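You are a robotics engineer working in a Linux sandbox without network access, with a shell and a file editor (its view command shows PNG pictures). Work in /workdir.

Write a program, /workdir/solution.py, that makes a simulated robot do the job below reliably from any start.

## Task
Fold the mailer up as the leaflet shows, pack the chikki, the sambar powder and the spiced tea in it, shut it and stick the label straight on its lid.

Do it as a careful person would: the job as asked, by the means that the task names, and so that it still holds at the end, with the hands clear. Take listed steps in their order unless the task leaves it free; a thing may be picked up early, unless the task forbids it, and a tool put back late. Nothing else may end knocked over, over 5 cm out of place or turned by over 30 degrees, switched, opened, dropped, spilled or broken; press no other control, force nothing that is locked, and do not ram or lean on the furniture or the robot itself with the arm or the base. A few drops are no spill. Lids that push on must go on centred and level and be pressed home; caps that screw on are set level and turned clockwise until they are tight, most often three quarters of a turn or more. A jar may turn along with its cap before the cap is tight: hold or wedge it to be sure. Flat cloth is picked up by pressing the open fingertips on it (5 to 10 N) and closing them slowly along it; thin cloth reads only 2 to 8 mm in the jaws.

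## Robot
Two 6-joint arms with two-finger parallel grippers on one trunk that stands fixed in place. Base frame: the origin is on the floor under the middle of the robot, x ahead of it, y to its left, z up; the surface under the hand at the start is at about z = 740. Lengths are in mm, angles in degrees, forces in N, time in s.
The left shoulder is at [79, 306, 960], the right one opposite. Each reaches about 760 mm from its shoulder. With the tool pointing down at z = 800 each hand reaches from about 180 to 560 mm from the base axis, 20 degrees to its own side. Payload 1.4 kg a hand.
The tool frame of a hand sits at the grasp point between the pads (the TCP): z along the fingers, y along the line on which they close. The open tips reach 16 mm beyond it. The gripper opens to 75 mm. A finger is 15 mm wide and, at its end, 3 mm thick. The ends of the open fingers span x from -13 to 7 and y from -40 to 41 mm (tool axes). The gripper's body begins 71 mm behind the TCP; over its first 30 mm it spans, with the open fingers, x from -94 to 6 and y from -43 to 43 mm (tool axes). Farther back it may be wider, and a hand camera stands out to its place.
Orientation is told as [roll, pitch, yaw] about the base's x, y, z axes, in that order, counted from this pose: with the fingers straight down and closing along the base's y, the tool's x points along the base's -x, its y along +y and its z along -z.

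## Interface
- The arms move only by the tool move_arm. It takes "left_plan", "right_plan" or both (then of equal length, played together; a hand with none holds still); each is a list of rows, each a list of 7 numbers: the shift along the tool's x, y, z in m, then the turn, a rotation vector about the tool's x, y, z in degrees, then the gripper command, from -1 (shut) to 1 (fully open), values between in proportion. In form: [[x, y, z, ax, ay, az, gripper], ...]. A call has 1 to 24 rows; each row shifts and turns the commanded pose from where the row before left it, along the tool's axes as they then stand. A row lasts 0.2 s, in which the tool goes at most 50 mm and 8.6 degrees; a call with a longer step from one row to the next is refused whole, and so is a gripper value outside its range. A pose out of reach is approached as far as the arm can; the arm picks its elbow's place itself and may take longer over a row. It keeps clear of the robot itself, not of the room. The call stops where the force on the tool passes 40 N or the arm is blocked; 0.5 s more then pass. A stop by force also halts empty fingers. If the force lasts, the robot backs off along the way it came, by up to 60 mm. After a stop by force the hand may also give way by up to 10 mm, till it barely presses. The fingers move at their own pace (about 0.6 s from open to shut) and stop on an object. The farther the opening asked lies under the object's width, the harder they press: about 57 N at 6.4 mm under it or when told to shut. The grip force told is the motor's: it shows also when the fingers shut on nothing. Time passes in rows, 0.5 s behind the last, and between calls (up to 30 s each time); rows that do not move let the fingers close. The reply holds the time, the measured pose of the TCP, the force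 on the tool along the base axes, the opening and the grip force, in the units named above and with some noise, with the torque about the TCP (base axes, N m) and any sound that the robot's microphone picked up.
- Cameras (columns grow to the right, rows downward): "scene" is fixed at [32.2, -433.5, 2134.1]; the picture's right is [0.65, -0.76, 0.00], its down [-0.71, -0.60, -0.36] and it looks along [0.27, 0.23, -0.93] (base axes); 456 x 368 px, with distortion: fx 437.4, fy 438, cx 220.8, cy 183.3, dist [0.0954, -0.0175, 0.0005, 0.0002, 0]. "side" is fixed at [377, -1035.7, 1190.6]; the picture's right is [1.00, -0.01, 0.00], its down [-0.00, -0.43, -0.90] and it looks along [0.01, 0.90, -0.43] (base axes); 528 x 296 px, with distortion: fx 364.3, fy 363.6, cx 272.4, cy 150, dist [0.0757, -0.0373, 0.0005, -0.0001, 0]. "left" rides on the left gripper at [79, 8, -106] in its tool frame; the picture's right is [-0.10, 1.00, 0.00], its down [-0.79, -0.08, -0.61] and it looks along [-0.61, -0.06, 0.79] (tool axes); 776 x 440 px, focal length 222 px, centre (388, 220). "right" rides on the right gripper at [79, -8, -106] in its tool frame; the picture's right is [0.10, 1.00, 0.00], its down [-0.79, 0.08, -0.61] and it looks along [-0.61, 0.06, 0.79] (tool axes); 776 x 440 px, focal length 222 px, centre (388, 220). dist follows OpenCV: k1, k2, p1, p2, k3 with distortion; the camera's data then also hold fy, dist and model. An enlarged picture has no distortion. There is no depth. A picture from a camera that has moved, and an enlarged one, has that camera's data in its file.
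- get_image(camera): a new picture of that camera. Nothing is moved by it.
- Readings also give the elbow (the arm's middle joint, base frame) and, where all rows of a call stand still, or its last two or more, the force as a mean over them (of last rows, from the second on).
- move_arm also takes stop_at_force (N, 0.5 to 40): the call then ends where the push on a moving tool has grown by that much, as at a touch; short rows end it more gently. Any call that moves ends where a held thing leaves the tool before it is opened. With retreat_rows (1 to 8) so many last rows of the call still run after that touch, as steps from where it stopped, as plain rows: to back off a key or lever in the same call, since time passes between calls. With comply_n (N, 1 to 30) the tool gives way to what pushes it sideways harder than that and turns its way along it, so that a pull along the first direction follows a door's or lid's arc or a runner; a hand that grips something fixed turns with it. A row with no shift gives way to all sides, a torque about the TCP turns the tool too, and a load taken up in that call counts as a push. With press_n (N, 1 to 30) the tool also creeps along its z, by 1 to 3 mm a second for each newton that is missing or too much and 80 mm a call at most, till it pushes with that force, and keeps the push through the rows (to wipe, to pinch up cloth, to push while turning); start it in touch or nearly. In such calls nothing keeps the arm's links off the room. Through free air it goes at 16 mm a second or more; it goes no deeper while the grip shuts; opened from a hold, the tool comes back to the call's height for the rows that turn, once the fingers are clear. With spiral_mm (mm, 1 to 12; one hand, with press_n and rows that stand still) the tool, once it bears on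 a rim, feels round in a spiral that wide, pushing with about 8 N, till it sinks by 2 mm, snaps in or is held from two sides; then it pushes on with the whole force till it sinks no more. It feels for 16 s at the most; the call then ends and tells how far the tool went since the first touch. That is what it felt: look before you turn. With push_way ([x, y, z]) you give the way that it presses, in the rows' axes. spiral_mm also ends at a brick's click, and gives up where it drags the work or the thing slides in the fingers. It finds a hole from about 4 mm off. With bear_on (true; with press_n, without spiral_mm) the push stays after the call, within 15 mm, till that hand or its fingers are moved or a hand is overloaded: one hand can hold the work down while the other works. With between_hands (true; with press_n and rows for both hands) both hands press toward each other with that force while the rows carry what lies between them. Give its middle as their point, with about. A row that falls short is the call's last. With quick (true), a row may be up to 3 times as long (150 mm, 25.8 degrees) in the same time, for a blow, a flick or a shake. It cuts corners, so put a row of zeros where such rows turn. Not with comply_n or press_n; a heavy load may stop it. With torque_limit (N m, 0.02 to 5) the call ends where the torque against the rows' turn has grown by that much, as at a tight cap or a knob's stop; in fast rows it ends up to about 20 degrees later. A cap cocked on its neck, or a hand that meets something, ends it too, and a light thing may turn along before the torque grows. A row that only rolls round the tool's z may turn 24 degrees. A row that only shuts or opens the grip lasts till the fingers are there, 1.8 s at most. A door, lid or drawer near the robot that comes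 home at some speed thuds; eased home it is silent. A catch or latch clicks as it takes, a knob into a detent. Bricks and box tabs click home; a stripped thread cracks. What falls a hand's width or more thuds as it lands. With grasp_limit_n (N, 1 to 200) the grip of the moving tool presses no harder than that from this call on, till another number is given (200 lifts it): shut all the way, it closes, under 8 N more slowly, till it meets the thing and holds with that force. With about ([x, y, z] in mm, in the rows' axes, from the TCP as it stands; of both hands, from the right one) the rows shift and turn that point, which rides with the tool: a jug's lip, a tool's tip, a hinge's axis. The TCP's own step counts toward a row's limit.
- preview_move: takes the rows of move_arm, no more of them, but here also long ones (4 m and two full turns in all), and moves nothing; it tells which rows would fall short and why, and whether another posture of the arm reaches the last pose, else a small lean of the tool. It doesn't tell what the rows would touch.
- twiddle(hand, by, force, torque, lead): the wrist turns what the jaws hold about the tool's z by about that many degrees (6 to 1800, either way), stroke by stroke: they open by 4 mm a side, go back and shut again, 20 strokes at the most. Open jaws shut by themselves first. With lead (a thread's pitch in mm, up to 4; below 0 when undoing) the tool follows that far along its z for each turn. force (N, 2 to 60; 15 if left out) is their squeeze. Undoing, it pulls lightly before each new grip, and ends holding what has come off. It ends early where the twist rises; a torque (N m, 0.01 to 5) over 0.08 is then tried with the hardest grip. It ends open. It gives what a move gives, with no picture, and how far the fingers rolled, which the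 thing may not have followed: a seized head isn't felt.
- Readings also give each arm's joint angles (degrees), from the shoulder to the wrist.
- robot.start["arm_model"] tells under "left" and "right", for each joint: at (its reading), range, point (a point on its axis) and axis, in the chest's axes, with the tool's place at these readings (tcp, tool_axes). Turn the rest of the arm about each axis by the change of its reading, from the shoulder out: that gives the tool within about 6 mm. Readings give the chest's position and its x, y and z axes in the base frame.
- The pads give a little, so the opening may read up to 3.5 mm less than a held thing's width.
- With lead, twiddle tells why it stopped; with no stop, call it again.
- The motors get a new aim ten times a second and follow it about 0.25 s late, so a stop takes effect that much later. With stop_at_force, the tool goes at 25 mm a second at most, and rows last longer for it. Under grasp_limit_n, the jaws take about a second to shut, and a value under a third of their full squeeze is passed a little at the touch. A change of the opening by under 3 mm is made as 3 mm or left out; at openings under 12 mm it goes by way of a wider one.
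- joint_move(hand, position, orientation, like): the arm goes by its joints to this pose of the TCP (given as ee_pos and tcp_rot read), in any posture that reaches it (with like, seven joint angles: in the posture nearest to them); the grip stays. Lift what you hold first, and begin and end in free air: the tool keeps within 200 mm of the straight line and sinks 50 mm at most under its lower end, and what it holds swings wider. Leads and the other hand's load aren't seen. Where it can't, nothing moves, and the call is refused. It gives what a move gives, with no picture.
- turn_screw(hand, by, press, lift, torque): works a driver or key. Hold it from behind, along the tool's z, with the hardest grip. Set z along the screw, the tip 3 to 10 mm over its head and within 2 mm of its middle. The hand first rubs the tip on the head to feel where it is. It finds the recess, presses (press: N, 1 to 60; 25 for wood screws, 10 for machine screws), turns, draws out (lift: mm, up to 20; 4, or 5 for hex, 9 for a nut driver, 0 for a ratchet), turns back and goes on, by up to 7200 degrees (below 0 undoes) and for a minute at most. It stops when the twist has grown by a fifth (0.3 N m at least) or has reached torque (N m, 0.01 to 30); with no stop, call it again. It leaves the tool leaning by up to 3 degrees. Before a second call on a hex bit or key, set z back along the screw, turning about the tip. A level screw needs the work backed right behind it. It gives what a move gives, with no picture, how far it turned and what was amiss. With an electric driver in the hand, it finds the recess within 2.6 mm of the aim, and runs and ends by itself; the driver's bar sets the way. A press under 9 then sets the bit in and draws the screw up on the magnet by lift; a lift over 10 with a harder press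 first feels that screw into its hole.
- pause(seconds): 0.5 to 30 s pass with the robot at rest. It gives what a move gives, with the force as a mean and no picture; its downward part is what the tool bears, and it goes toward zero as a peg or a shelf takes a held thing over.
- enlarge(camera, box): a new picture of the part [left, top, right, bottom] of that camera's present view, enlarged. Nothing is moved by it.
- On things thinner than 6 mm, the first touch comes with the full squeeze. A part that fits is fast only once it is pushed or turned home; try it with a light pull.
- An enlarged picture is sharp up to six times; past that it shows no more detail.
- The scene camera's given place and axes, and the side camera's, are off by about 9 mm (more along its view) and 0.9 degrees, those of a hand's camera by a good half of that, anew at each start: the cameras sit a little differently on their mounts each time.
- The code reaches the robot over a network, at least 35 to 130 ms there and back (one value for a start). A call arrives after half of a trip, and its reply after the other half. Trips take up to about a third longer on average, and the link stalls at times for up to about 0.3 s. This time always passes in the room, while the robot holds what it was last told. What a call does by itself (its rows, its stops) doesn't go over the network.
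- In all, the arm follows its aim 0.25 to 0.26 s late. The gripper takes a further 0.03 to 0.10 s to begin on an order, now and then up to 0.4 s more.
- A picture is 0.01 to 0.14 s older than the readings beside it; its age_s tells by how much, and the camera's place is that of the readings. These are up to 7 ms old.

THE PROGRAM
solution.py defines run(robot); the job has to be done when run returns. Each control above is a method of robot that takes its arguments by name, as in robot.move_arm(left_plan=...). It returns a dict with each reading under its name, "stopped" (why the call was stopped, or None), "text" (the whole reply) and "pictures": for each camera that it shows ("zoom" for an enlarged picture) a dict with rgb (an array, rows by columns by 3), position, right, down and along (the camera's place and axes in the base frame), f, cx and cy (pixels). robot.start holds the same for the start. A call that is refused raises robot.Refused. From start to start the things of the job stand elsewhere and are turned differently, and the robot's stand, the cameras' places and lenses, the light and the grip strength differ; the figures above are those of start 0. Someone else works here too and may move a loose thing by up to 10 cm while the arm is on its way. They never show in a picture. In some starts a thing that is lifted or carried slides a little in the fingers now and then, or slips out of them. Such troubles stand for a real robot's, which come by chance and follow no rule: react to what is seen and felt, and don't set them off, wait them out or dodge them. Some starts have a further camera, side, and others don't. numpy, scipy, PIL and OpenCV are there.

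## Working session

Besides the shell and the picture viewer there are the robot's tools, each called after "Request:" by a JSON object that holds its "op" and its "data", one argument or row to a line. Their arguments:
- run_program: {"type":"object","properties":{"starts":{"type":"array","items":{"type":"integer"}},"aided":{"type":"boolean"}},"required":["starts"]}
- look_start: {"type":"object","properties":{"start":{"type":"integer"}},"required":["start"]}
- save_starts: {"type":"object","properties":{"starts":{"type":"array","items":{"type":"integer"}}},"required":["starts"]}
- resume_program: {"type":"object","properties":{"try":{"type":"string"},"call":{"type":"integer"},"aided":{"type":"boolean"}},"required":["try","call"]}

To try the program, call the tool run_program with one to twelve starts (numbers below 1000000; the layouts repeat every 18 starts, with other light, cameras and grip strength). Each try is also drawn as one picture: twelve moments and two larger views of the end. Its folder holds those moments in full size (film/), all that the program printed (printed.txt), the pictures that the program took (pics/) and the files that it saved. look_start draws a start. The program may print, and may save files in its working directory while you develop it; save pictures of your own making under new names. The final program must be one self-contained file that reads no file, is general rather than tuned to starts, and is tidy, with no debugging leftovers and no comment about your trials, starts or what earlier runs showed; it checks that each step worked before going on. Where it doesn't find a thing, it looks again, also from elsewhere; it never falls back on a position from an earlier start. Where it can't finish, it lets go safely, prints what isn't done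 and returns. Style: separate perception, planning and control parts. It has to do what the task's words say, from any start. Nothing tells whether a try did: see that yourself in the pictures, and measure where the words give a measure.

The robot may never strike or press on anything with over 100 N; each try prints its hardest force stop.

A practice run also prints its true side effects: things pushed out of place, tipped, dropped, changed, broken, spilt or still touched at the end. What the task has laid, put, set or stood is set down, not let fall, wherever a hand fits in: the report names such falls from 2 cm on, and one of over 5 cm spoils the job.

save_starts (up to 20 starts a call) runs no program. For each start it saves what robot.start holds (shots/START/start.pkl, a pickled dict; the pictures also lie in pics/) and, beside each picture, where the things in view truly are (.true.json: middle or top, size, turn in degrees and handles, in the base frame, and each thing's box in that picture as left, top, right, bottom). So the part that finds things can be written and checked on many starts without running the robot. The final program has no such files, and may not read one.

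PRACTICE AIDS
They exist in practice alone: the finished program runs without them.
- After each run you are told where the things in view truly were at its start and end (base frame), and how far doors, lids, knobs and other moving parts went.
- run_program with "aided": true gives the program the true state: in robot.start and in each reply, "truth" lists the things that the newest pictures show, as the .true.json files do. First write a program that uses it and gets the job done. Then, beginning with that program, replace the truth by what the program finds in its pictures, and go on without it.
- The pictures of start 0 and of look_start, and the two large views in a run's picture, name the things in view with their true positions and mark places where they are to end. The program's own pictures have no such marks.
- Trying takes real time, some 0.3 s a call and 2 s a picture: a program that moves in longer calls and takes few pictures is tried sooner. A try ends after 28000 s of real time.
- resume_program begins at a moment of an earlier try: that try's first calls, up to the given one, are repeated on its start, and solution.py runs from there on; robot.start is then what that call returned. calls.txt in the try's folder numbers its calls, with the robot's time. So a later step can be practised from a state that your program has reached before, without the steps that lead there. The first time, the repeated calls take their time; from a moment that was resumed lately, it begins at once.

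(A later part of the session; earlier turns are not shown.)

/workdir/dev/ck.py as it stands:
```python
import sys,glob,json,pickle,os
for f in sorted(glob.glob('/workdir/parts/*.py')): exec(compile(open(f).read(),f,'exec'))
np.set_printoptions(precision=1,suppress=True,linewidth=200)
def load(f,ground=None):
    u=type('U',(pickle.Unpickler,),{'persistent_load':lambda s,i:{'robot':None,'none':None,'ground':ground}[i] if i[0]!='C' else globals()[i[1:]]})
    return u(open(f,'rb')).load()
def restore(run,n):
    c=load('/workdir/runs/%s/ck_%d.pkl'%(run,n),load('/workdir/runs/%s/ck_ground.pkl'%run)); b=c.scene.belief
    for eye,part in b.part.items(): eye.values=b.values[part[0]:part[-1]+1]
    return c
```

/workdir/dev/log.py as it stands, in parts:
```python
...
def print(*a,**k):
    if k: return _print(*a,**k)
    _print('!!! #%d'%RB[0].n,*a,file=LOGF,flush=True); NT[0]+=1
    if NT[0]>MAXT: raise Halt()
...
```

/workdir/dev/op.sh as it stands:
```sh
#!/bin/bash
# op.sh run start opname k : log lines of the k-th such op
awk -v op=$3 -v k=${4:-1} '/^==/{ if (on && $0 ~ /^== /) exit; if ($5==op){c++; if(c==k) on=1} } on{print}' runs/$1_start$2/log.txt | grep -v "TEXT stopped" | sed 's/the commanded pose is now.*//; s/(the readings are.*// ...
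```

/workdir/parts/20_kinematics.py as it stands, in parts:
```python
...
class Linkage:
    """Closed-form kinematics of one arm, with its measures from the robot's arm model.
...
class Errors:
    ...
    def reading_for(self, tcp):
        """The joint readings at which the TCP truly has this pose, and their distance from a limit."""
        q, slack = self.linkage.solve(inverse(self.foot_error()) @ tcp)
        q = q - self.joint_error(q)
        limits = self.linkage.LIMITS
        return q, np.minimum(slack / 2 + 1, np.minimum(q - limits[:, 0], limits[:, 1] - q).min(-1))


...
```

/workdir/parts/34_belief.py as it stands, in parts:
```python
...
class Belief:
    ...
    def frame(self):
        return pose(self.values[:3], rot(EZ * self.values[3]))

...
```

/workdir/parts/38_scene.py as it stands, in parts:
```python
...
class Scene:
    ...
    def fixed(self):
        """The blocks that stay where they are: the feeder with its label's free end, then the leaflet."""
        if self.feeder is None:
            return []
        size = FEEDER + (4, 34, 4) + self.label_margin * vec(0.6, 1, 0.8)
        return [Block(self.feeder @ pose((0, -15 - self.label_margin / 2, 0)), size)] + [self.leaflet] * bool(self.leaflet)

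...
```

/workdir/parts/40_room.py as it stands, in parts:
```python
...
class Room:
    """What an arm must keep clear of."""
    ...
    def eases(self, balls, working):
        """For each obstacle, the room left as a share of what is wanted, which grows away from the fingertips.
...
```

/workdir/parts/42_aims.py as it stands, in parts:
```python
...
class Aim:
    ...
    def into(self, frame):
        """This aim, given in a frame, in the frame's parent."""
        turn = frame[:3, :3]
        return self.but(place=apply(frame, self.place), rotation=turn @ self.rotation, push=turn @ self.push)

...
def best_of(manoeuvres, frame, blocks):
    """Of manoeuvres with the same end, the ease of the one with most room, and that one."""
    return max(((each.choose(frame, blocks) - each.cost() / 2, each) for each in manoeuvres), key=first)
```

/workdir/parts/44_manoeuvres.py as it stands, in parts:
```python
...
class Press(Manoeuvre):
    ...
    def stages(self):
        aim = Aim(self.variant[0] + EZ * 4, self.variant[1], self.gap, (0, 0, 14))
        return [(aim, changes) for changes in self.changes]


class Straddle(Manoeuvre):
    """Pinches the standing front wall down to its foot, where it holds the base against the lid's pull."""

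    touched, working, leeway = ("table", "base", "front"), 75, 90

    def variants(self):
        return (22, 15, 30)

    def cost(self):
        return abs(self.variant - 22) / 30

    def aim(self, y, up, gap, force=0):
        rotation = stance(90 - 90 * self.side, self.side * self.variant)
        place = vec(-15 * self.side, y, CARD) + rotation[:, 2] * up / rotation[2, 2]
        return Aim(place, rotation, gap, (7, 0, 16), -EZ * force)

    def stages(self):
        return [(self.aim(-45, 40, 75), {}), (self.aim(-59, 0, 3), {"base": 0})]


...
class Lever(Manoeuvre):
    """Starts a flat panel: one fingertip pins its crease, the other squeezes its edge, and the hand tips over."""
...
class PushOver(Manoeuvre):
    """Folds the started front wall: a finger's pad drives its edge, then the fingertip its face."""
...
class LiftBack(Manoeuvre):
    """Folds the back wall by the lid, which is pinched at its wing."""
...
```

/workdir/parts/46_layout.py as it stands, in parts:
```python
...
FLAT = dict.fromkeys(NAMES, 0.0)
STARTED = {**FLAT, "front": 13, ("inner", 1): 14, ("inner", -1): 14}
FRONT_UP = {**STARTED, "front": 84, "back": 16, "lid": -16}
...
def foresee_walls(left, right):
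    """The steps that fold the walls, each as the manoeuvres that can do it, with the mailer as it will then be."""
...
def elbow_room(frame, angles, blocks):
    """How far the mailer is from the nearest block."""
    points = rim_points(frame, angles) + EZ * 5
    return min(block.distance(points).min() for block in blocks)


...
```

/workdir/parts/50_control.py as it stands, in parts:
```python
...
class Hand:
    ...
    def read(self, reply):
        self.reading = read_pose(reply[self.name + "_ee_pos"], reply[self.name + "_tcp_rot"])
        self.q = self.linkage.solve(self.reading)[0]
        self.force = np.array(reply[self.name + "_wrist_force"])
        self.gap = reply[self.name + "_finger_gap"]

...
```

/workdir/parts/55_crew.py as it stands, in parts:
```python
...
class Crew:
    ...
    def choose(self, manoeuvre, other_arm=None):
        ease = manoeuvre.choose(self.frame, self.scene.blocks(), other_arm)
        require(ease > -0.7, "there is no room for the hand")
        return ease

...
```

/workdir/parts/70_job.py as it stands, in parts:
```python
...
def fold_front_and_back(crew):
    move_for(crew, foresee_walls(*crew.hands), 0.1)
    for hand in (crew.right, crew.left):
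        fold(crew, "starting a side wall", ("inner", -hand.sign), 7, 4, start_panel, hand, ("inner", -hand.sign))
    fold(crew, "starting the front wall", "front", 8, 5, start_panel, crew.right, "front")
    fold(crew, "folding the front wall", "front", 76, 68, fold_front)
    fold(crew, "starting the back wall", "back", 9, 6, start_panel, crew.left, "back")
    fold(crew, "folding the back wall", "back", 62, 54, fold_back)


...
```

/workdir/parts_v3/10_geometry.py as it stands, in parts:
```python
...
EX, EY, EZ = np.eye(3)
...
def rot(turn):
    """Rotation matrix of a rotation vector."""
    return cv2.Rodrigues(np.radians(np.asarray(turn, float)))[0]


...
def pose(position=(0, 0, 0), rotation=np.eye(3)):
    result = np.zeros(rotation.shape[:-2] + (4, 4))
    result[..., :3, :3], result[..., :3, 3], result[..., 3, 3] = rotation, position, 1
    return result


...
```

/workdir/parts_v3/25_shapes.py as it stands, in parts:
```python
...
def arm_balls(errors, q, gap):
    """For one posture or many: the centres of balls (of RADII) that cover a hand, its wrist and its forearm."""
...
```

View /tmp/m.png

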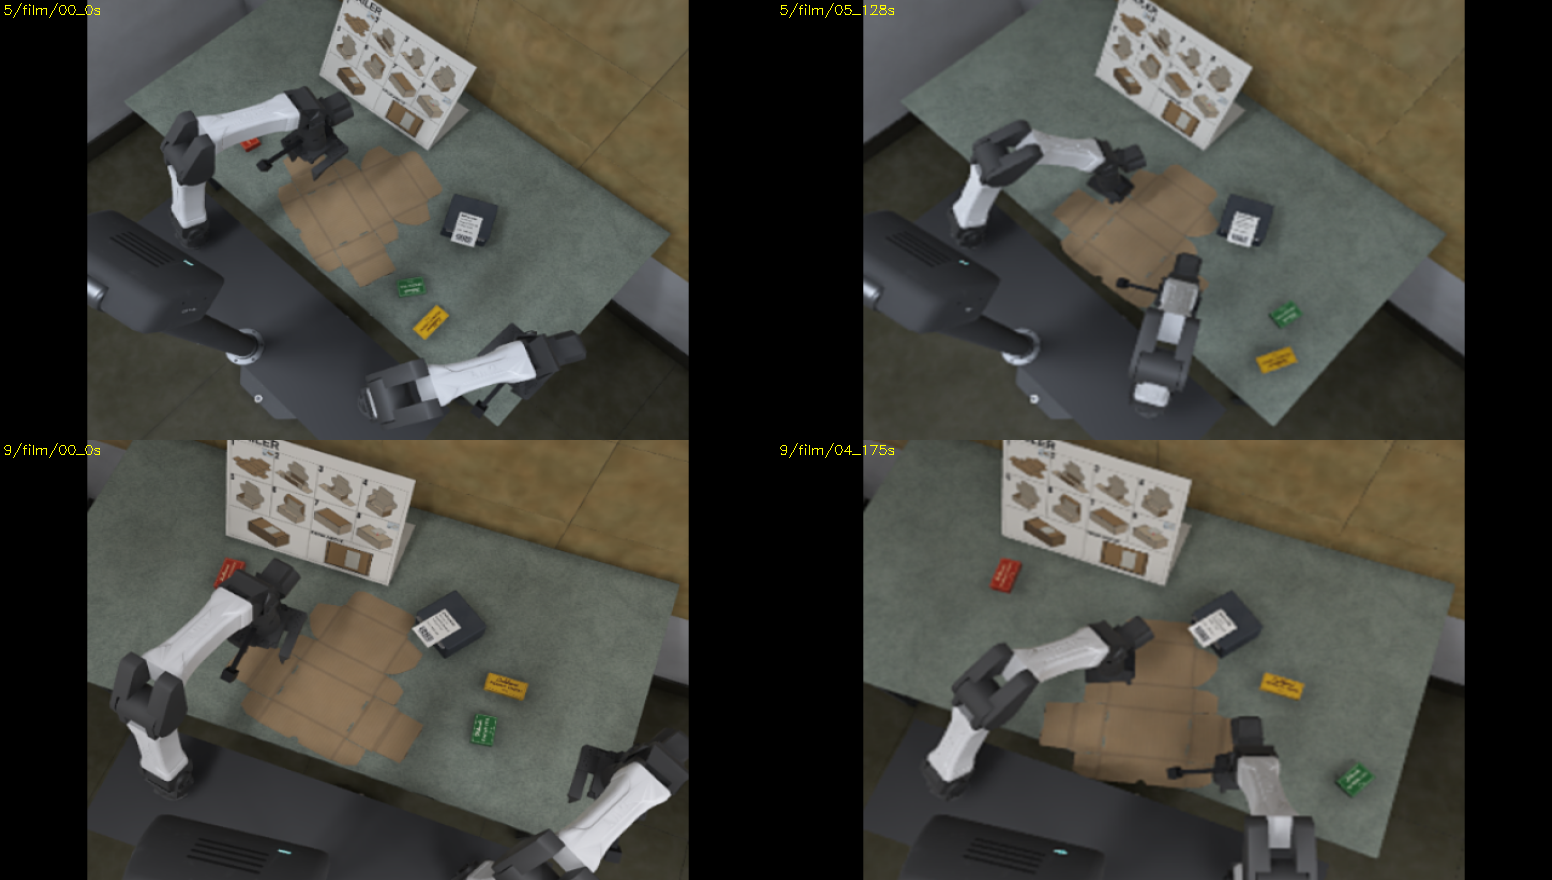

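```bash
cd /workdir; cat parts/38_scene.py | sed -n 1,216p; cat > /tmp/a.py <<'E'
exec(open('/workdir/dev/ck.py').read())
for S,n in ((5,22),(9,22)):
    c=restore('086_start%d'%S,n); print([(b.frame[:3,3],b.size) for b in c.scene.fixed()])
    for p in ((350,-25,-90),(350,-40,-90),(380,90,-90),(380,130,-90)):
        F=pose((*p[:2],c.frame[2,3]),rot(EZ*p[2])); print(p,elbow_room(F,c.angles,c.scene.fixed()),[round(best_of(m,F,c.scene.fixed())[0],2) for m in foresee_walls(*c.hands)])
E
python3 /tmp/a.py
```

```text
# ============================================================================
# Perception: the whole scene, kept up to date by looks
# ============================================================================

class Shot:
    """A picture of a hand's camera, with the arm's posture at the time."""

    def __init__(self, picture, hand):
        self.view, self.hand = View(picture), hand
        self.q = hand.linkage.solve(camera_pose(picture) @ inverse(hand.errors.mount))[0]

    def camera(self):
        return self.hand.errors.true_tcp(self.q) @ self.hand.errors.true_mount()

    def colours(self):
        return Colours(self.view, self.camera())


class Scene:
    """The mailer's pose and crease angles, the other things, and the arms' own errors."""

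    def __init__(self, robot, hands):
        self.robot, self.hands = robot, hands
        self.belief = Belief([hand.errors for hand in hands])
        self.frame, self.angles, self.palettes = np.eye(4), {}, {}
        self.ground = self.feeder = self.leaflet = self.label = None
        self.surveyed, self.label_margin = False, 10
        self.cartons, self.packed = {}, {}  # blocks on the table; blocks in the box, in its frame
        self.place_mailer(pose((400, 40, 740), rot(EZ * -90)), 300, 90)

    def fixed(self):
        """The blocks that stay where they are: the feeder with its label's free end, then the leaflet."""
        if self.feeder is None:
            return []
        size = FEEDER + (4, 34, 4) + self.label_margin * vec(0.6, 1, 0.8)
        return [Block(self.feeder @ pose((0, -15 - self.label_margin / 2, 0)), size)] + [self.leaflet] * bool(self.leaflet)

    def blocks(self, but=None):
        return self.fixed() + [block for name, block in self.cartons.items() if name != but]

    def publish(self):
        self.frame[:] = self.belief.frame
        self.angles.update(self.belief.angles)
        for hand in self.hands:
            hand.rebase()

    def place_mailer(self, frame, shift, turn):
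        self.belief.assume([0, 1, 3], [*frame[:2, 3], heading(frame[:, 0])], [shift, shift, turn])
        self.publish()

    def expect(self, angles, spread, shift=2.0):
        """Takes in what a manoeuvre should have done, and that it may have shifted the mailer."""
        for name, angle in angles.items():
            self.belief.expect(name, angle, spread)
        self.belief.loosen(shift, shift / 2.5)
        self.publish()

    def expect_lid(self, back, slope, others):
        """Takes in what a hand that holds the lid tells: roughly the back wall's angle, better the lid's own slope."""
        belief, indices = self.belief, [self.belief.index(name) for name in ("back", "lid")]
        belief.assume(indices, [back, slope - back], [8, 10])
        belief.observe(lambda: vec(belief.values[indices].sum()), vec(slope), 3.0, indices)
        self.expect(others, 4, 1.5)

    def snap(self, hand):
        shot = Shot(self.robot.get_image(camera=hand.name)["pictures"][hand.name], hand)
        view, hand.q = shot.view, shot.q
        self.belief.new_posture(hand.errors, shot.q)
        into_view = inverse(shot.camera())
        for each in self.hands:
            view.hide(apply(into_view, each.balls()), RADII)
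        if hand in self.palettes:
            view.table, view.card = self.palettes[hand]
        else:
            seen = apply(into_view, np.mgrid[300:600:8, -450:450:8, 740:741].reshape(3, -1).T)
            view.learn_table(view.at(view.project(seen[view.shows(seen)])))
        return shot

    # ---- the mailer

    def trial(self, shot, start, prepare, rounds=8, scatter=None):
        """A fit from a changed belief: its evidence, its quality, its number of edge points, and its state."""
        belief = self.belief
        belief.values[:], belief.covariance = start[0], start[1].copy()
        prepare()
        fit = Fit(belief, shot.view, shot.hand.errors, shot.camera)
        fit.learn_card()
        if scatter is not None:
            fit.scatter(scatter)
        fit.refine(1 if scatter is None else 0.6, rounds)
        matches = fit.sketch().matches()
        fit.accept()
        return ((matches - 0.4).sum(), matches.sum() / (len(matches) + 5), len(matches),
                (belief.values.copy(), belief.covariance))

    def fit(self, shot, guesses=()):
        """Fits the mailer to a shot; tells whether it was found, or None if too little of it should show.

        guesses: other crease angles that a manoeuvre may have left, if it failed.
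        """
        belief, chance = self.belief, np.random.default_rng(0)
        start = belief.values.copy(), belief.covariance.copy()

        def suppose(guess):
            for name, angle in guess.items():
                belief.expect(name, angle, 8)

        def loosen():
            local = belief.part[shot.hand.errors][Errors.LOCAL]
            belief.loosen(5, 1.5, 6)
            belief.covariance[local, local] += vec(0.5, 0.5, 0.5, 2, 2, 2) ** 2

        def seek():
            place = Fit(belief, shot.view, shot.hand.errors, shot.camera).locate(belief.values[3] + np.r_[-36:37:4], 130)
            belief.assume([0, 1, 3], place, [12, 12, 4])

        _, quality, count, state = best = self.trial(shot, start, lambda: None)
        if guesses:
            other = max((self.trial(shot, start, lambda: suppose(guess)) for guess in guesses), key=first)
            _, quality, count, state = other if other[0] > best[0] + 4 and other[1] > best[1] + 0.01 else best
        for index, prepare in enumerate([loosen, seek] + [loosen] * 6):
            if quality > (0.55 if index else 0.68) or count < 30:
                break
            _, better, points, found = self.trial(shot, start, prepare, 14, chance if index > 1 else None)
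            if better - 0.12 > quality and points > count / 2:
                quality, state = better - 0.12, found
        belief.values[:], belief.covariance = state if quality > 0.38 else start
        self.publish()
        self.quality, self.points = quality, count
        return None if count < 60 and quality <= 0.38 else quality > 0.38

    def seek_mailer(self, shots, yaws, reach):
        """Finds the mailer anew in shots from above; tells whether it did."""
        belief = self.belief
        start = belief.values.copy(), belief.covariance.copy()
        for lead in shots:
            belief.values[:], belief.covariance = start[0], start[1].copy()
            place = Fit(belief, lead.view, lead.hand.errors, lead.camera).locate(yaws, reach)
            belief.assume([0, 1, 3], place, [25, 25, 5])
            if all(self.fit(shot) for shot in sorted(shots, key=lambda shot: shot is not lead)):
                for shot in shots:
                    self.palettes.setdefault(shot.hand, (shot.view.table, shot.view.card))
                return True
        belief.values[:], belief.covariance = start
        self.publish()
        return False

    def look(self, hand, guesses=()):
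        """Brings all up to date from a hand's camera; tells as fit does."""
        self.shot = shot = self.snap(hand)
        self.belief.loosen(0.3, 0.1, 1.2)
        found = self.fit(shot, guesses)
        if self.ground is not None:
            self.watch_things(shot.colours())
        return found

    def learn_fingertips(self, hand, shots):
        """Sets a camera's place on its hand right by where the open fingertips show."""
        view, tips = shots[0].view, [(5.7, side * 39.5, 16) for side in SIDES]

        def pixels():
            return view.project(apply(inverse(hand.errors.true_mount()), tips)).ravel()

        seen = find_fingertips([shot.view for shot in shots], pixels().reshape(2, 2)).ravel()
        off = (seen - pixels()).reshape(2, 2)
        if np.abs(off[0] - off[1]).max() < 9:
            self.belief.observe(pixels, seen, 0.7, self.belief.part[hand.errors][Errors.MOUNT])
            self.publish()

    # ---- the other things

    def find_things(self, shots, names):
        """Maps the table, and finds the feeder, the leaflet and these cartons; tells what it didn't find."""
        sights, missing = [shot.colours() for shot in shots], []
        self.ground = Ground(sights, self.frame[2, 3])
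        self.feeder, share = self.ground.feeder(sights)
        self.leaflet = self.ground.leaflet(sights, (self.feeder @ LABEL_ON_FEEDER)[:3, 3])
        for name in names:
            if not self.find_carton(sights, name):
                missing.append(name)
        return missing if share > 0.2 else missing + ["label"]

    def find_carton(self, sights, name, near=None, tumbled=False):
        block, share = self.ground.carton(sights, name, near, tumbled)
        if share > 0.22:
            self.cartons[name] = block
        return share > 0.22

    def watch_things(self, sight):
        """Seeks each thing anew where bare table shows in its place."""
        def gone(block):
            spots = apply(block.frame, (CORNERS * (0.5, 0.5, 0) + EZ * 0.7) * block.size)
            return sight.at(spots, sight.like["table"]).mean() > 0.4

        for name, block in list(self.cartons.items()):
            if gone(block):
                self.find_carton([sight], name, block.frame[:3, 3])
        if gone(Block(self.feeder, FEEDER)):
            frame, share = self.ground.feeder([sight], self.feeder[:3, 3])
            self.feeder = frame if share > 0.35 else self.feeder

    def sharpen_carton(self, name):
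        """Fits a carton to the last shot, which is from near by; tells whether it shows there."""
        sight, block = self.shot.colours(), self.cartons[name]
        frame, _, share = fit_outlines([Outline(sight, sight.evidence(name), block.size)], block.frame, 8, 12)
        if share > 0.3:
            self.cartons[name] = Block(frame, block.size)
        return share > 0.3

    def find_label(self, frame, shift=6, turn=5):
        """The pose of the label, lying flat near this one, in the last shot; and how well it shows."""
        sight = self.shot.colours()
        found, _, share = fit_outlines([Outline(sight, sight.whiteness(frame), LABEL)], frame, shift, turn)
        return found, share
[(array([ 579.4, -139. ,  739.4]), array([130., 156.,  85.])), (array([743.3, 318.7, 718.9]), array([120. , 422.7, 320. ]))]
(350, -25, -90) -3.229136389756377 [np.float64(1.26), np.float64(1.3), np.float64(0.72), np.float64(0.94), np.float64(1.3), np.float64(1.23), np.float64(1.3), np.float64(1.21), np.float64(0.94), np.float64(0.73), np.float64(1.23), np.float64(1.3), np.float64(1.21), np.float64(1.22), np.float64(0.73)]
(350, -40, -90) -3.460442858378997 [np.float64(1.26), np.float64(1.3), np.float64(0.72), np.float64(1.06), np.float64(1.3), np.float64(1.23), np.float64(1.3), np.float64(1.21), np.float64(0.85), np.float64(0.73), np.float64(1.23), np.float64(1.3), np.float64(1.21), np.float64(1.22), np.float64(0.73)]
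(380, 90, -90) 10.179023465394152 [np.float64(-1.21), np.float64(1.3), np.float64(0.72), np.float64(-1.98), np.float64(1.3), np.float64(1.23), np.float64(1.3), np.float64(1.21), np.float64(1.22), np.float64(0.73), np.float64(0.85), np.float64(-0.27), np.float64(1.21), np.float64(0.63), np.float64(0.53)]
(380, 130, -90) 22.172848498949744 [np.float64(-0.97), np.float64(1.3), np.float64(0.72), np.float64(-1.9), np.float64(1.3), np.float64(1.23), np.float64(1.3), np.float64(1.21), np.float64(1.22), np.float64(0.73), np.float64(-0.37), np.float64(-2.13), np.float64(1.21), np.float64(-0.37), np.float64(0.52)]
[(array([607.8, -76.8, 739.7]), array([130., 156.,  85.])), (array([746.4, 297. , 719.2]), array([120., 446., 320.]))]
(350, -25, -90) -3.6692927291339856 [np.float64(1.25), np.float64(1.29), np.float64(0.72), np.float64(1.3), np.float64(1.3), np.float64(1.23), np.float64(1.3), np.float64(1.21), np.float64(1.22), np.float64(0.73), np.float64(1.23), np.float64(1.3), np.float64(1.19), np.float64(1.22), np.float64(0.73)]
(350, -40, -90) -3.5281970194505448 [np.float64(1.21), np.float64(1.29), np.float64(0.72), np.float64(1.3), np.float64(1.3), np.float64(1.19), np.float64(1.3), np.float64(1.21), np.float64(1.04), np.float64(0.73), np.float64(1.23), np.float64(1.3), np.float64(1.19), np.float64(1.22), np.float64(0.73)]
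(380, 90, -90) -3.6692927291339856 [np.float64(-0.75), np.float64(1.3), np.float64(0.72), np.float64(-1.52), np.float64(1.3), np.float64(1.23), np.float64(1.3), np.float64(1.21), np.float64(1.22), np.float64(0.73), np.float64(1.14), np.float64(0.25), np.float64(1.21), np.float64(0.31), np.float64(0.73)]
(380, 130, -90) -3.487899000484049 [np.float64(-0.79), np.float64(1.3), np.float64(0.72), np.float64(-1.77), np.float64(1.3), np.float64(1.23), np.float64(1.3), np.float64(1.21), np.float64(1.22), np.float64(0.73), np.float64(0.17), np.float64(-1.28), np.float64(1.21), np.float64(-0.38), np.float64(0.6)]
```

```bash
cd /workdir; grep -n "^FEEDER\|^LABEL" parts/*; cat > /tmp/a.py <<'E'
exec(open('/workdir/dev/ck.py').read())
def short(k): return k if isinstance(k,str) else ''.join(str(w)[0] for w in k[0].split())+('+-'[k[1]<0] if k[0]!='thing' else str(k[1]))
def limits(m,F,blocks,other=None):
    o=[]
    for a,ch in m.stages():
        q,mar=m.hand.errors.reading_for(a.into(F).tcp); d=Room(F,{**m.angles,**ch},blocks,other,m.touched).eases(arm_balls(m.hand.errors,q,a.gap),m.working); lim=Linkage.LIMITS
        j=np.minimum(q-lim[:,0],lim[:,1]-q); d['J%d'%(j.argmin()+1) if j.min()<=mar+0.01 else 'reach']=(mar-3)/11; n=min(d,key=d.get); o.append((d[n],short(n)))
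    return '%.1f%s'%min(o)
for S,n in ((5,22),(9,22)):
    c=restore('086_start%d'%S,n); L,R=c.hands; B=c.scene.fixed()
    ms=[LiftBack(L,FRONT_UP),LiftBack(R,FRONT_UP),Lever(L,FLAT,'back'),Lever(R,FLAT,'front'),PushOver(R,STARTED),Lever(L,FLAT,('inner',-1)),Lever(R,FLAT,('inner',1))]
    out=[]
    for p in itertools.product((330,350,375),(20,50,80,110,140),(-105,-90,-75,-60)):
        F=pose((*p[:2],c.frame[2,3]),rot(EZ*p[2])); er=elbow_room(F,c.angles,B)
        if er<3: continue
        e=[m.choose(F,B) for m in ms]; out.append((min(max(e[:2]),*e[2:]),p,round(er),[limits(m,F,B) for m in ms]))
    for o in sorted(out,key=lambda o:-o[0])[:7]: print(S,'%.2f'%o[0],*o[1:3],*o[3])
    print([ (o[1],o[3]) for o in out if o[1] in ((375,140,-90),(350,140,-90),(350,110,-90))])
E
python3 /tmp/a.py
```

```text
parts/36_things.py:7:FEEDER, LABEL = vec(120, 112, 73), vec(60, 90, 0)
parts/36_things.py:8:LABEL_ON_FEEDER = pose((0, -40, 75))
parts/44_manoeuvres.py:482:LABEL_ON_LID = pose((10, 0, WALL_TOP))
5 0.21 (330, 20, -75) 11 0.2robot -3.2J4 1.3base 0.3J4 0.2robot 0.3robot 0.9t0
5 -0.18 (330, 50, -75) 37 0.2robot -2.9J4 1.3base -0.2J4 0.2robot 0.3robot 0.6t0
5 -0.33 (330, 110, -105) 23 -3.9J4 -0.3t0 1.3o- 0.3robot 0.4robot 1.5o- -0.0J4
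5 -0.39 (350, 50, -75) 28 0.7J3 -3.0J4 1.3base -0.4J6 1.2robot 1.1robot -0.2t0
5 -0.47 (330, 140, -105) 50 -4.0J4 -0.2t0 1.3o- -0.5J4 0.4robot 1.5o- -0.1J4
5 -0.47 (375, 50, -75) 7 1.0flap -3.2reach 1.3base -0.3J4 1.7fe+ 1.5o- -0.5t0
5 -0.70 (350, 80, -75) 22 0.7J3 -2.5J4 1.3base -0.7J6 1.2robot 1.1robot -0.3t0
[((350, 110, -90), ['-1.9J4', '-2.3t0', '1.3o-', '-1.8J4', '1.3robot', '1.5o-', '-0.2J4']), ((350, 140, -90), ['-2.4J4', '-2.1t0', '1.3o-', '-1.7J4', '1.3robot', '1.5o-', '-1.1J4']), ((375, 140, -90), ['-3.5J4', '-2.3t0', '1.3o-', '-2.1reach', '2.1base', '1.5o-', '-2.2J4'])]
9 -0.72 (350, 50, -60) 4 -1.2robot -5.3reach 1.3base -0.1J4 1.5front -0.2robot -0.2t0
9 -0.85 (330, 110, -90) 3 -1.5J4 -0.9t0 1.3o- -0.1J4 0.2robot 1.5o- 0.6J4
9 -1.13 (330, 50, -60) 13 -2.1robot -4.5reach 1.3base 0.3J4 0.8robot -0.3robot -0.0t0
9 -1.28 (350, 140, -90) 4 -2.7J4 -2.2t0 1.3o- -1.3J4 1.3robot 1.5o- -0.6J4
9 -1.30 (350, 110, -75) 8 0.5J4 -2.7t0 1.3base -1.3J6 1.2robot 1.1robot 0.5J4
9 -1.32 (330, 80, -60) 20 -2.1robot -4.9reach 1.3base -0.2J4 0.8robot -0.3robot -0.3t0
9 -1.42 (350, 110, -60) 13 -1.2robot -6.2reach 1.3base -1.4J4 1.6front -0.2robot -1.1t0
[((350, 140, -90), ['-2.7J4', '-2.2t0', '1.3o-', '-1.3J4', '1.3robot', '1.5o-', '-0.6J4'])]
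```

```bash
cd /workdir; for s in 0 1 2 3 4 7 8 9 13 15 16; do echo "$s: $(grep '^==\|   place' runs/086_start$s/log.txt | sed 's/== #[0-9]* t[0-9]* cpu[0-9]* //; s/   place /@/' | grep -v 'calibrate\|survey\|set_down' | sed 's/start_panel/sp/; s/fold_//; s/pick_up/pk/; s/Straddle//; s/ powder//; s/ tea//' | tr '\n' ',' | sed 's/ ,/,/g' | cut -c1-420)"; done; dev/op.sh 086 4 drag 1; cat dev/dry.py | head -50
```

```text
0: @(380 -40 -90),pk sambar,pk spiced,shove,sp R i+,sp L i-,sp R front,sp R front,sp R front,front,sp L back,back,ear R fe+,ear R be+,ear L fe-,ear L be-,raise_side R,roll_side R,roll_side R,roll_side R,
1: @(380 -55 -90),pk sambar,pk spiced,shove,sp R i+,sp L i-,sp R front,front,sp L back,back,ear R fe+,ear R be+,ear L fe-,ear L be-,raise_side R,roll_side R,roll_side R,roll_side R,
2: @(350 -40 -90) LiftBaL 0.46,pk chikki,pk spiced,shove,sp R i+,@(290 -25 -81),shove,sp L i-,@(302 -6 -88),shove,sp R front,@(350 -40 -90),shove,front,@(350 -40 -90),shove,sp L back,@(290 -25 -81),drag ,back,@(320 -40 -81),drag ,back,@(320 -10 -86),drag ,ear R fe+,ear R be+,ear L fe-,ear L be-,raise_side R,roll_side R,roll_side R,roll_side R,
3: @(365 -40 -90),pk sambar,pk spiced,shove,sp R i+,sp L i-,sp R front,front,sp L back,back,ear R fe+,ear R be+,ear L fe-,ear L be-,raise_side R,roll_side R,roll_side R,roll_side R,
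4: @(350 -10 -90),pk chikki,pk spiced,shove,sp R i+,sp L i-,sp R front,front,sp L back,back,ear R fe+,ear R be+,@(380 90 -86),drag ,ear L fe-,ear L be-,raise_side R,raise_side R,roll_side R,roll_side R,roll_side R,
7: @(365 -25 -90) LiftBaL 0.59,pk spiced,shove,shove,shove,shove,sp R i+,@(380 45 -86),shove,shove,sp L i-,sp R front,front,sp L back,back,@(370 175 -90),pk sambar,drag ,ear R fe+,@(400 75 -90),drag ,ear R be+,@(350 50 -90) EarFolR 0.58,drag ,ear L fe-,@(370 60 -90),drag ,ear L be-,raise_side R,roll_side R,roll_side R,roll_side R,
8: @(365 -40 -90),pk sambar,seek_carton sambar,pk sambar,shove,sp R i+,sp L i-,sp R front,front,sp L back,back,ear R fe+,ear R be+,ear L fe-,ear L be-,raise_side R,roll_side R,roll_side R,roll_side R,
9: @(350 -40 -90),pk spiced,shove,shove,shove,shove,sp R i+,@(320 -25 -90),shove,shove,shove,shove,sp L i-,@(350 145 -76),shove,sp R front,@(350 50 -108),shove,shove,shove,shove,front,@(350 175 -94),shove,shove,sp L back,back,@(320 20 -94),drag ,back,@(385 190 -90) LiftBaR -0.74,drag ,back,@(350 35 -81),drag ,ear R fe+,ear R be+,ear L fe-,ear L be-,raise_side R,@(335 75 -86),drag ,roll_side R,roll_side R,roll_side R,
13: @(430 5 -81) LeverR -0.24 LeverL 0.57,pk sambar,pk spiced,shove,shove,sp R i+,sp L i-,sp R front,@(400 -10 -94) LeverR 0.48,shove,front,sp L back,sp L back,sp L back,
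15: @(365 -25 -90) LeverR 0.46,pk chikki,pk spiced,shove,shove,sp R i+,@(400 -10 -72),shove,shove,sp L i-,sp R front,@(365 -10 -90) LeverR 0.30,shove,front,sp L back,sp L back,sp L back,back,ear R fe+,ear R be+,ear L fe-,ear L be-,raise_side R,roll_side R,roll_side R,@(385 -10 -86),roll_side R,
16: @(335 20 -90) PushOvR 0.48 EarFolL 0.17 LeverR 0.11 EarFolR 0.17,pk sambar,pk spiced,shove,sp R i+,@(305 30 -90),shove,sp L i-,sp R front,@(335 35 -90),shove,sp R front,@(329 39 -90) LeverR 0.59,front,sp L back,@(320 100 -90),drag ,back,@(320 130 -86),drag ,ear R fe+,@(320 50 -90),drag ,ear R be+,@(289 83 -89),drag ,ear L fe-,ear L be-,raise_side R,raise_side R,roll_side R,roll_side R,roll_side R,
== #177 t331 cpu35 drag Straddle 
 choose Straddle L 0.82 22 
 #178 go L [-139. -34.6 47.] e [-0.5 3.1 1.2] trim [2.6 2.1 0.7] F [0.8 1.3 -2.6] g0.0 
 park R
 #182 look L True q0.71/213 d [0.2 0.3 -0.8] E(359 -4 -83) T(370 2 -82 t0) 
 #183 go L [-1.2 -45. 43.] e [-0.9 -1.7 -0.3] trim [0. 0. 0.] F [0.2 0.2 0.7] g73.0 
 #184 go L [15. -52. 3.] e [-5.8 -1.4 -1.1] trim [0. 0. 0.] F [-1.8 -0.2 4.2] g72.8 
 #185 go L [15. -59. 3.] e [-3. 4.5 -0.] trim [0. 0. 0.] F [-0.8 0.4 0.3] g2.2 front=88 back=62
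 #186 go L [-77.9 -27.8 2.9] e [-1.3 -1.4 -0.7] trim [1.1 1.1 0.] F [1.9 -0. 1.5] g2.2 front=90 back=57
 #187 go L [-77.9 -27.8 2.9] e [-1.7 -1.5 -1.2] trim [2.4 2.3 0.] F [-1. -1.7 0.2] g2.2 
 #188 go L [-20.1 -60.1 91.3] e [1.2 1. 2.2] trim [2.4 2.3 0.] F [0.9 0. -2.4] g24.2 front=77
 #189 look L True q0.73/195 d [0.1 1.9 0.1] E(379 90 -86) T(386 91 -85 t0) 
 -> E(379 90 -86) T(386 91 -85 t0) front=75/77 back=61/58 lid=-26/-24 flap=-3/-4 fe+=87/84 be+=-3/-1 i+=12/14 fe-=4/0 w-=13/12 i-=15/14
 choose EarFold R 0.98 (60,1,122) 
 choose Press L 1.30 ([-140. -40. 3.],t12>150,c-100) 
 #191 go L [-140. -40. 11.] e [-0.6 -5.4 1.5] trim [0.4 4.3 -1.2] F [-0.3 -4.5 1.5] g0.0 
 #192 go L [-140. -40. 3.] e [-1.7 4.7 -2.7] trim [0.4 4.3 -1.2] F [1.1 -2.4 15.7] g0.0 
 #194 look R True q0.82/247 d [-2.8 0.1 0.8] E(379 88 -86) T(386 91 -85 t0) 
 #195 go R [167.5 75.7 53.3] e [0.1 -0.1 -0.7] trim [-0.1 0.1 0.6] F [0.3 -5. 2.2] g25.1 
 #196 go R [140.5 78.5 31.2] e [0.8 2.2 1.3] trim [-0.5 -1.1 -0.1] F [-0.5 2.1 -0.4] g25.1 
 #197 go R [140.5 78.5 31.2] e [-5.4 -6.5 11.3] trim [-0.5 -1.1 -0.1] F [1.4 0.1 3.2] g2.2 be+=24
 #197 grip 2.2
 #198 go R [70.6 44. 51.9] e [-0.6 6.2 3.] trim [-0.5 -1.1 -0.1] F [8.7 -5.7 0.3] g2.0 be+=122
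 #199 go R [70.1 44.3 51.7] e [-0.7 6.9 3.2] trim [-0.5 -1.1 -0.1] F [1.9 -1. 0.4] g2.0 
 #201 go R [108.4 39.8 54.4] e [-1.4 4.8 3.4] trim [-0.5 -1.1 -0.1] F [-1.6 1.7 1.] g2.0 be+=74
 #202 go R [121.2 17.1 97.1] e [1. -0.6 0.3] trim [-0.5 -1.1 -0.1] F [-1.6 2.7 -0.8] g22.0 be+=71
 #203 look R True q0.77/337 d [-0.2 -4. 0.2] E(381 88 -85) T(388 92 -84 t0) 
 -> E(381 88 -85) T(388 92 -84 t0) front=78/77 back=59/58 lid=-25/-24 flap=-3/-4 fe+=86/84 be+=73/71 i+=14/14 w-=12/12 i-=15/14
import sys,os,glob
S=int(sys.argv[1]); os.makedirs('/workdir/viz/dry%d'%S,exist_ok=True); os.chdir('/workdir/viz/dry%d'%S)
for f in sorted(glob.glob('/workdir/parts/*.py')): exec(compile(open(f).read(),f,'exec'))
import pickle
START=pickle.load(open('/workdir/shots/10/start.pkl','rb')); w=pickle.load(open('/workdir/dev/W.pkl','rb'))[S]
class Fake:
    class Refused(Exception): pass
    def __init__(s):
        s.start=START; s.T={h:read_pose(START[h+'_ee_pos'],START[h+'_tcp_rot']) for h in('left','right')}; s.g={'left':75,'right':75}; s.t=0
    def reply(s):
        r={'stopped':None,'text':'','clock':s.t}
        for h,T in s.T.items():
            g=s.g[h]; c=CREW[0]; hand=c.left if h=='left' else c.right
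            r.update({h+'_ee_pos':T[:3,3],h+'_tcp_rot':told_angles(T),h+'_wrist_force':[0,0,0],h+'_finger_gap':max(g,2.1) if hand.load is None or not c.carry else c.carry.size[1]})
        return r
    def move_arm(s,left_plan=None,right_plan=None,**k):
        for h,p in (('left',left_plan),('right',right_plan)):
            for row in p or []:
                assert np.linalg.norm(row[:3])<=0.05 and np.linalg.norm(row[3:6])<=8.6 and len(p)<=24
                s.T[h]=s.T[h]@nudge(np.r_[np.array(row[:3])*1000,row[3:6]]); s.g[h]=(row[6]+1)*37.5
        s.t+=0.2*len(left_plan or right_plan)+0.6; return s.reply()
    def pause(s,seconds): s.t+=seconds; return s.reply()
    def joint_move(s,**k): return s.reply()
class FS:
    def colours(s): return None
_req=require
def require(c,t):
    if t and ('shut on nothing' in t or 'slipped' in t or 'between the' in t): return
    _req(c,t)
Scene.snap=lambda s,h:FS()
def look(s,h,g=()): s.shot=FS(); s.belief.covariance*=0; return True
Scene.look=look; Scene.learn_fingertips=lambda *a:None; Scene.sharpen_carton=lambda s,n:True; Scene.find_label=lambda s,F,*a:(F,1)
def seek(s,*a): s.belief.values[2]=740; s.place_mailer(w['M'],1,1); return True
Scene.seek_mailer=seek
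def things(s,*a):
    G=Ground.__new__(Ground); vars(G).update(w['G']); s.ground,s.feeder,s.leaflet=G,w['F'],Block(**w['leaf']); s.cartons.update({n:Block(**c) for n,c in w['C'].items()}); return []
Scene.find_things=things
def fc(s,sg,n,near=None,tumbled=False):
    F=s.frame@PUT[0]; s.cartons[n]=Block(pose((*F[:2,3],740),rot(EZ*heading(F[:,0]))),CARTONS[n]); return True
Scene.find_carton=fc; PUT=[None]
_sd=set_down
def set_down(c,in_box): PUT[0]=c.carry.variant[4]; _sd(c,in_box)
def expect_lid(s,back,slope,o): s.expect({'back':back,'lid':slope-back,**o},1)
Scene.expect_lid=expect_lid
exec(compile(open('/workdir/dev/log.py').read(),'log.py','exec'))
Scene.fit=lambda *a:True
run(Fake())
```

```bash
cd /workdir; cat > dev/levers.py <<'E'
import re,sys,glob,numpy as np
def nums(s): return np.array([float(x) for x in s.split()])
for f in sorted(glob.glob('/workdir/runs/%s_start*/log.txt'%sys.argv[1])):
    T=open(f).read(); o=[]
    for m in re.finditer(r'== #\d+ \S+ \S+ start_panel (\w) (\S+)\n(.*?)(?=== #\d+ \S+ \S+ (?:start_panel|fold_)|\Z)',T,re.S):
        name=m.group(2); body=m.group(3); k=body.rfind('choose Lever')
        if k<0: continue
        g=re.findall(r'go \w \[(.*?)\] e \[(.*?)\] trim \[.*?\] F \[(.*?)\] g([\d.]+)(.*)',body[k:])
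        if len(g)<3: continue
        out={'i+':(1,0,0),'i-':(-1,0,0),'front':(0,-1,0),'back':(0,1,0)}[name]; cr={'front':59,'back':59}.get(name,168.1); span={'front':59.3,'back':58}.get(name,58.4)
        a,b=g[1],g[2]; ta=(nums(a[0])+nums(a[1]))@out+0.55*(span+7)/2-cr; tb=(nums(b[0])+nums(b[1]))@out+0.6*span/2-cr; ga,gb=float(a[3]),float(b[3])
        ok=len(g)>3 and float(g[3][3])>48
        o.append('%s%s p%.0f>%.0f f%.0f>%.0f F%.0f'%('' if ok else '**',name[:2],ta-ga/2,tb-gb/2,ta+ga/2,tb+gb/2,nums(a[2])@out))
    print(f.split('start')[1][:2],' | '.join(o))
E
python3 dev/levers.py 086
```

```text
0/ i+ p5>7 f70>63 F-0 | i- p4>5 f70>62 F-2 | **fr p5>5 f70>68 F3 | **fr p6>5 f72>68 F1 | fr p6>5 f72>67 F2 | ba p-13>-1 f52>64 F-6
1/ i+ p4>5 f70>63 F-2 | i- p5>7 f71>63 F-2 | fr p6>6 f73>63 F-1 | ba p-14>4 f50>68 F-4
13 i+ p4>5 f70>62 F-2 | i- p6>6 f71>63 F-2 | fr p5>5 f72>64 F0 | **ba p-15>3 f50>68 F-3 | ba p3>11 f67>58 F-6 | ba p2>18 f68>64 F-5
15 i+ p4>6 f69>63 F-1 | i- p4>5 f69>63 F-1 | fr p3>3 f70>62 F1 | ba p-15>-0 f51>65 F1 | **ba p-0>4 f64>57 F-3 | ba p0>5 f65>57 F-2
16 i+ p5>6 f70>63 F-2 | i- p5>9 f70>63 F-3 | **fr p4>6 f70>63 F-0 | fr p8>13 f74>67 F-3 | ba p-1>1 f65>61 F-3
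2/ i+ p4>6 f70>64 F-2 | i- p6>7 f71>63 F-2 | fr p6>6 f72>65 F-2 | ba p3>6 f67>59 F-3
3/ i+ p5>6 f70>64 F-2 | i- p6>7 f71>64 F-0 | fr p6>7 f72>65 F-1 | ba p-15>3 f50>68 F-6
4/ i+ p3>6 f69>63 F0 | i- p6>6 f71>63 F-2 | fr p5>6 f72>63 F2 | ba p-12>-0 f54>66 F-4
5/ i+ p5>6 f70>63 F1 | i- p5>8 f70>64 F-3 | fr p1>10 f67>57 F-1 | fr p5>5 f71>64 F3
7/ i+ p5>6 f70>62 F-1 | i- p5>6 f70>63 F-2 | fr p5>5 f71>63 F-1 | ba p-12>-0 f52>64 F-2
8/ i+ p5>7 f70>63 F-0 | i- p6>7 f71>63 F-0 | fr p6>8 f72>65 F-3 | ba p-14>1 f52>67 F-1
9/ i+ p4>6 f69>63 F-2 | i- p4>7 f70>64 F-1 | fr p5>6 f71>63 F2 | ba p-13>0 f53>66 F-0
```

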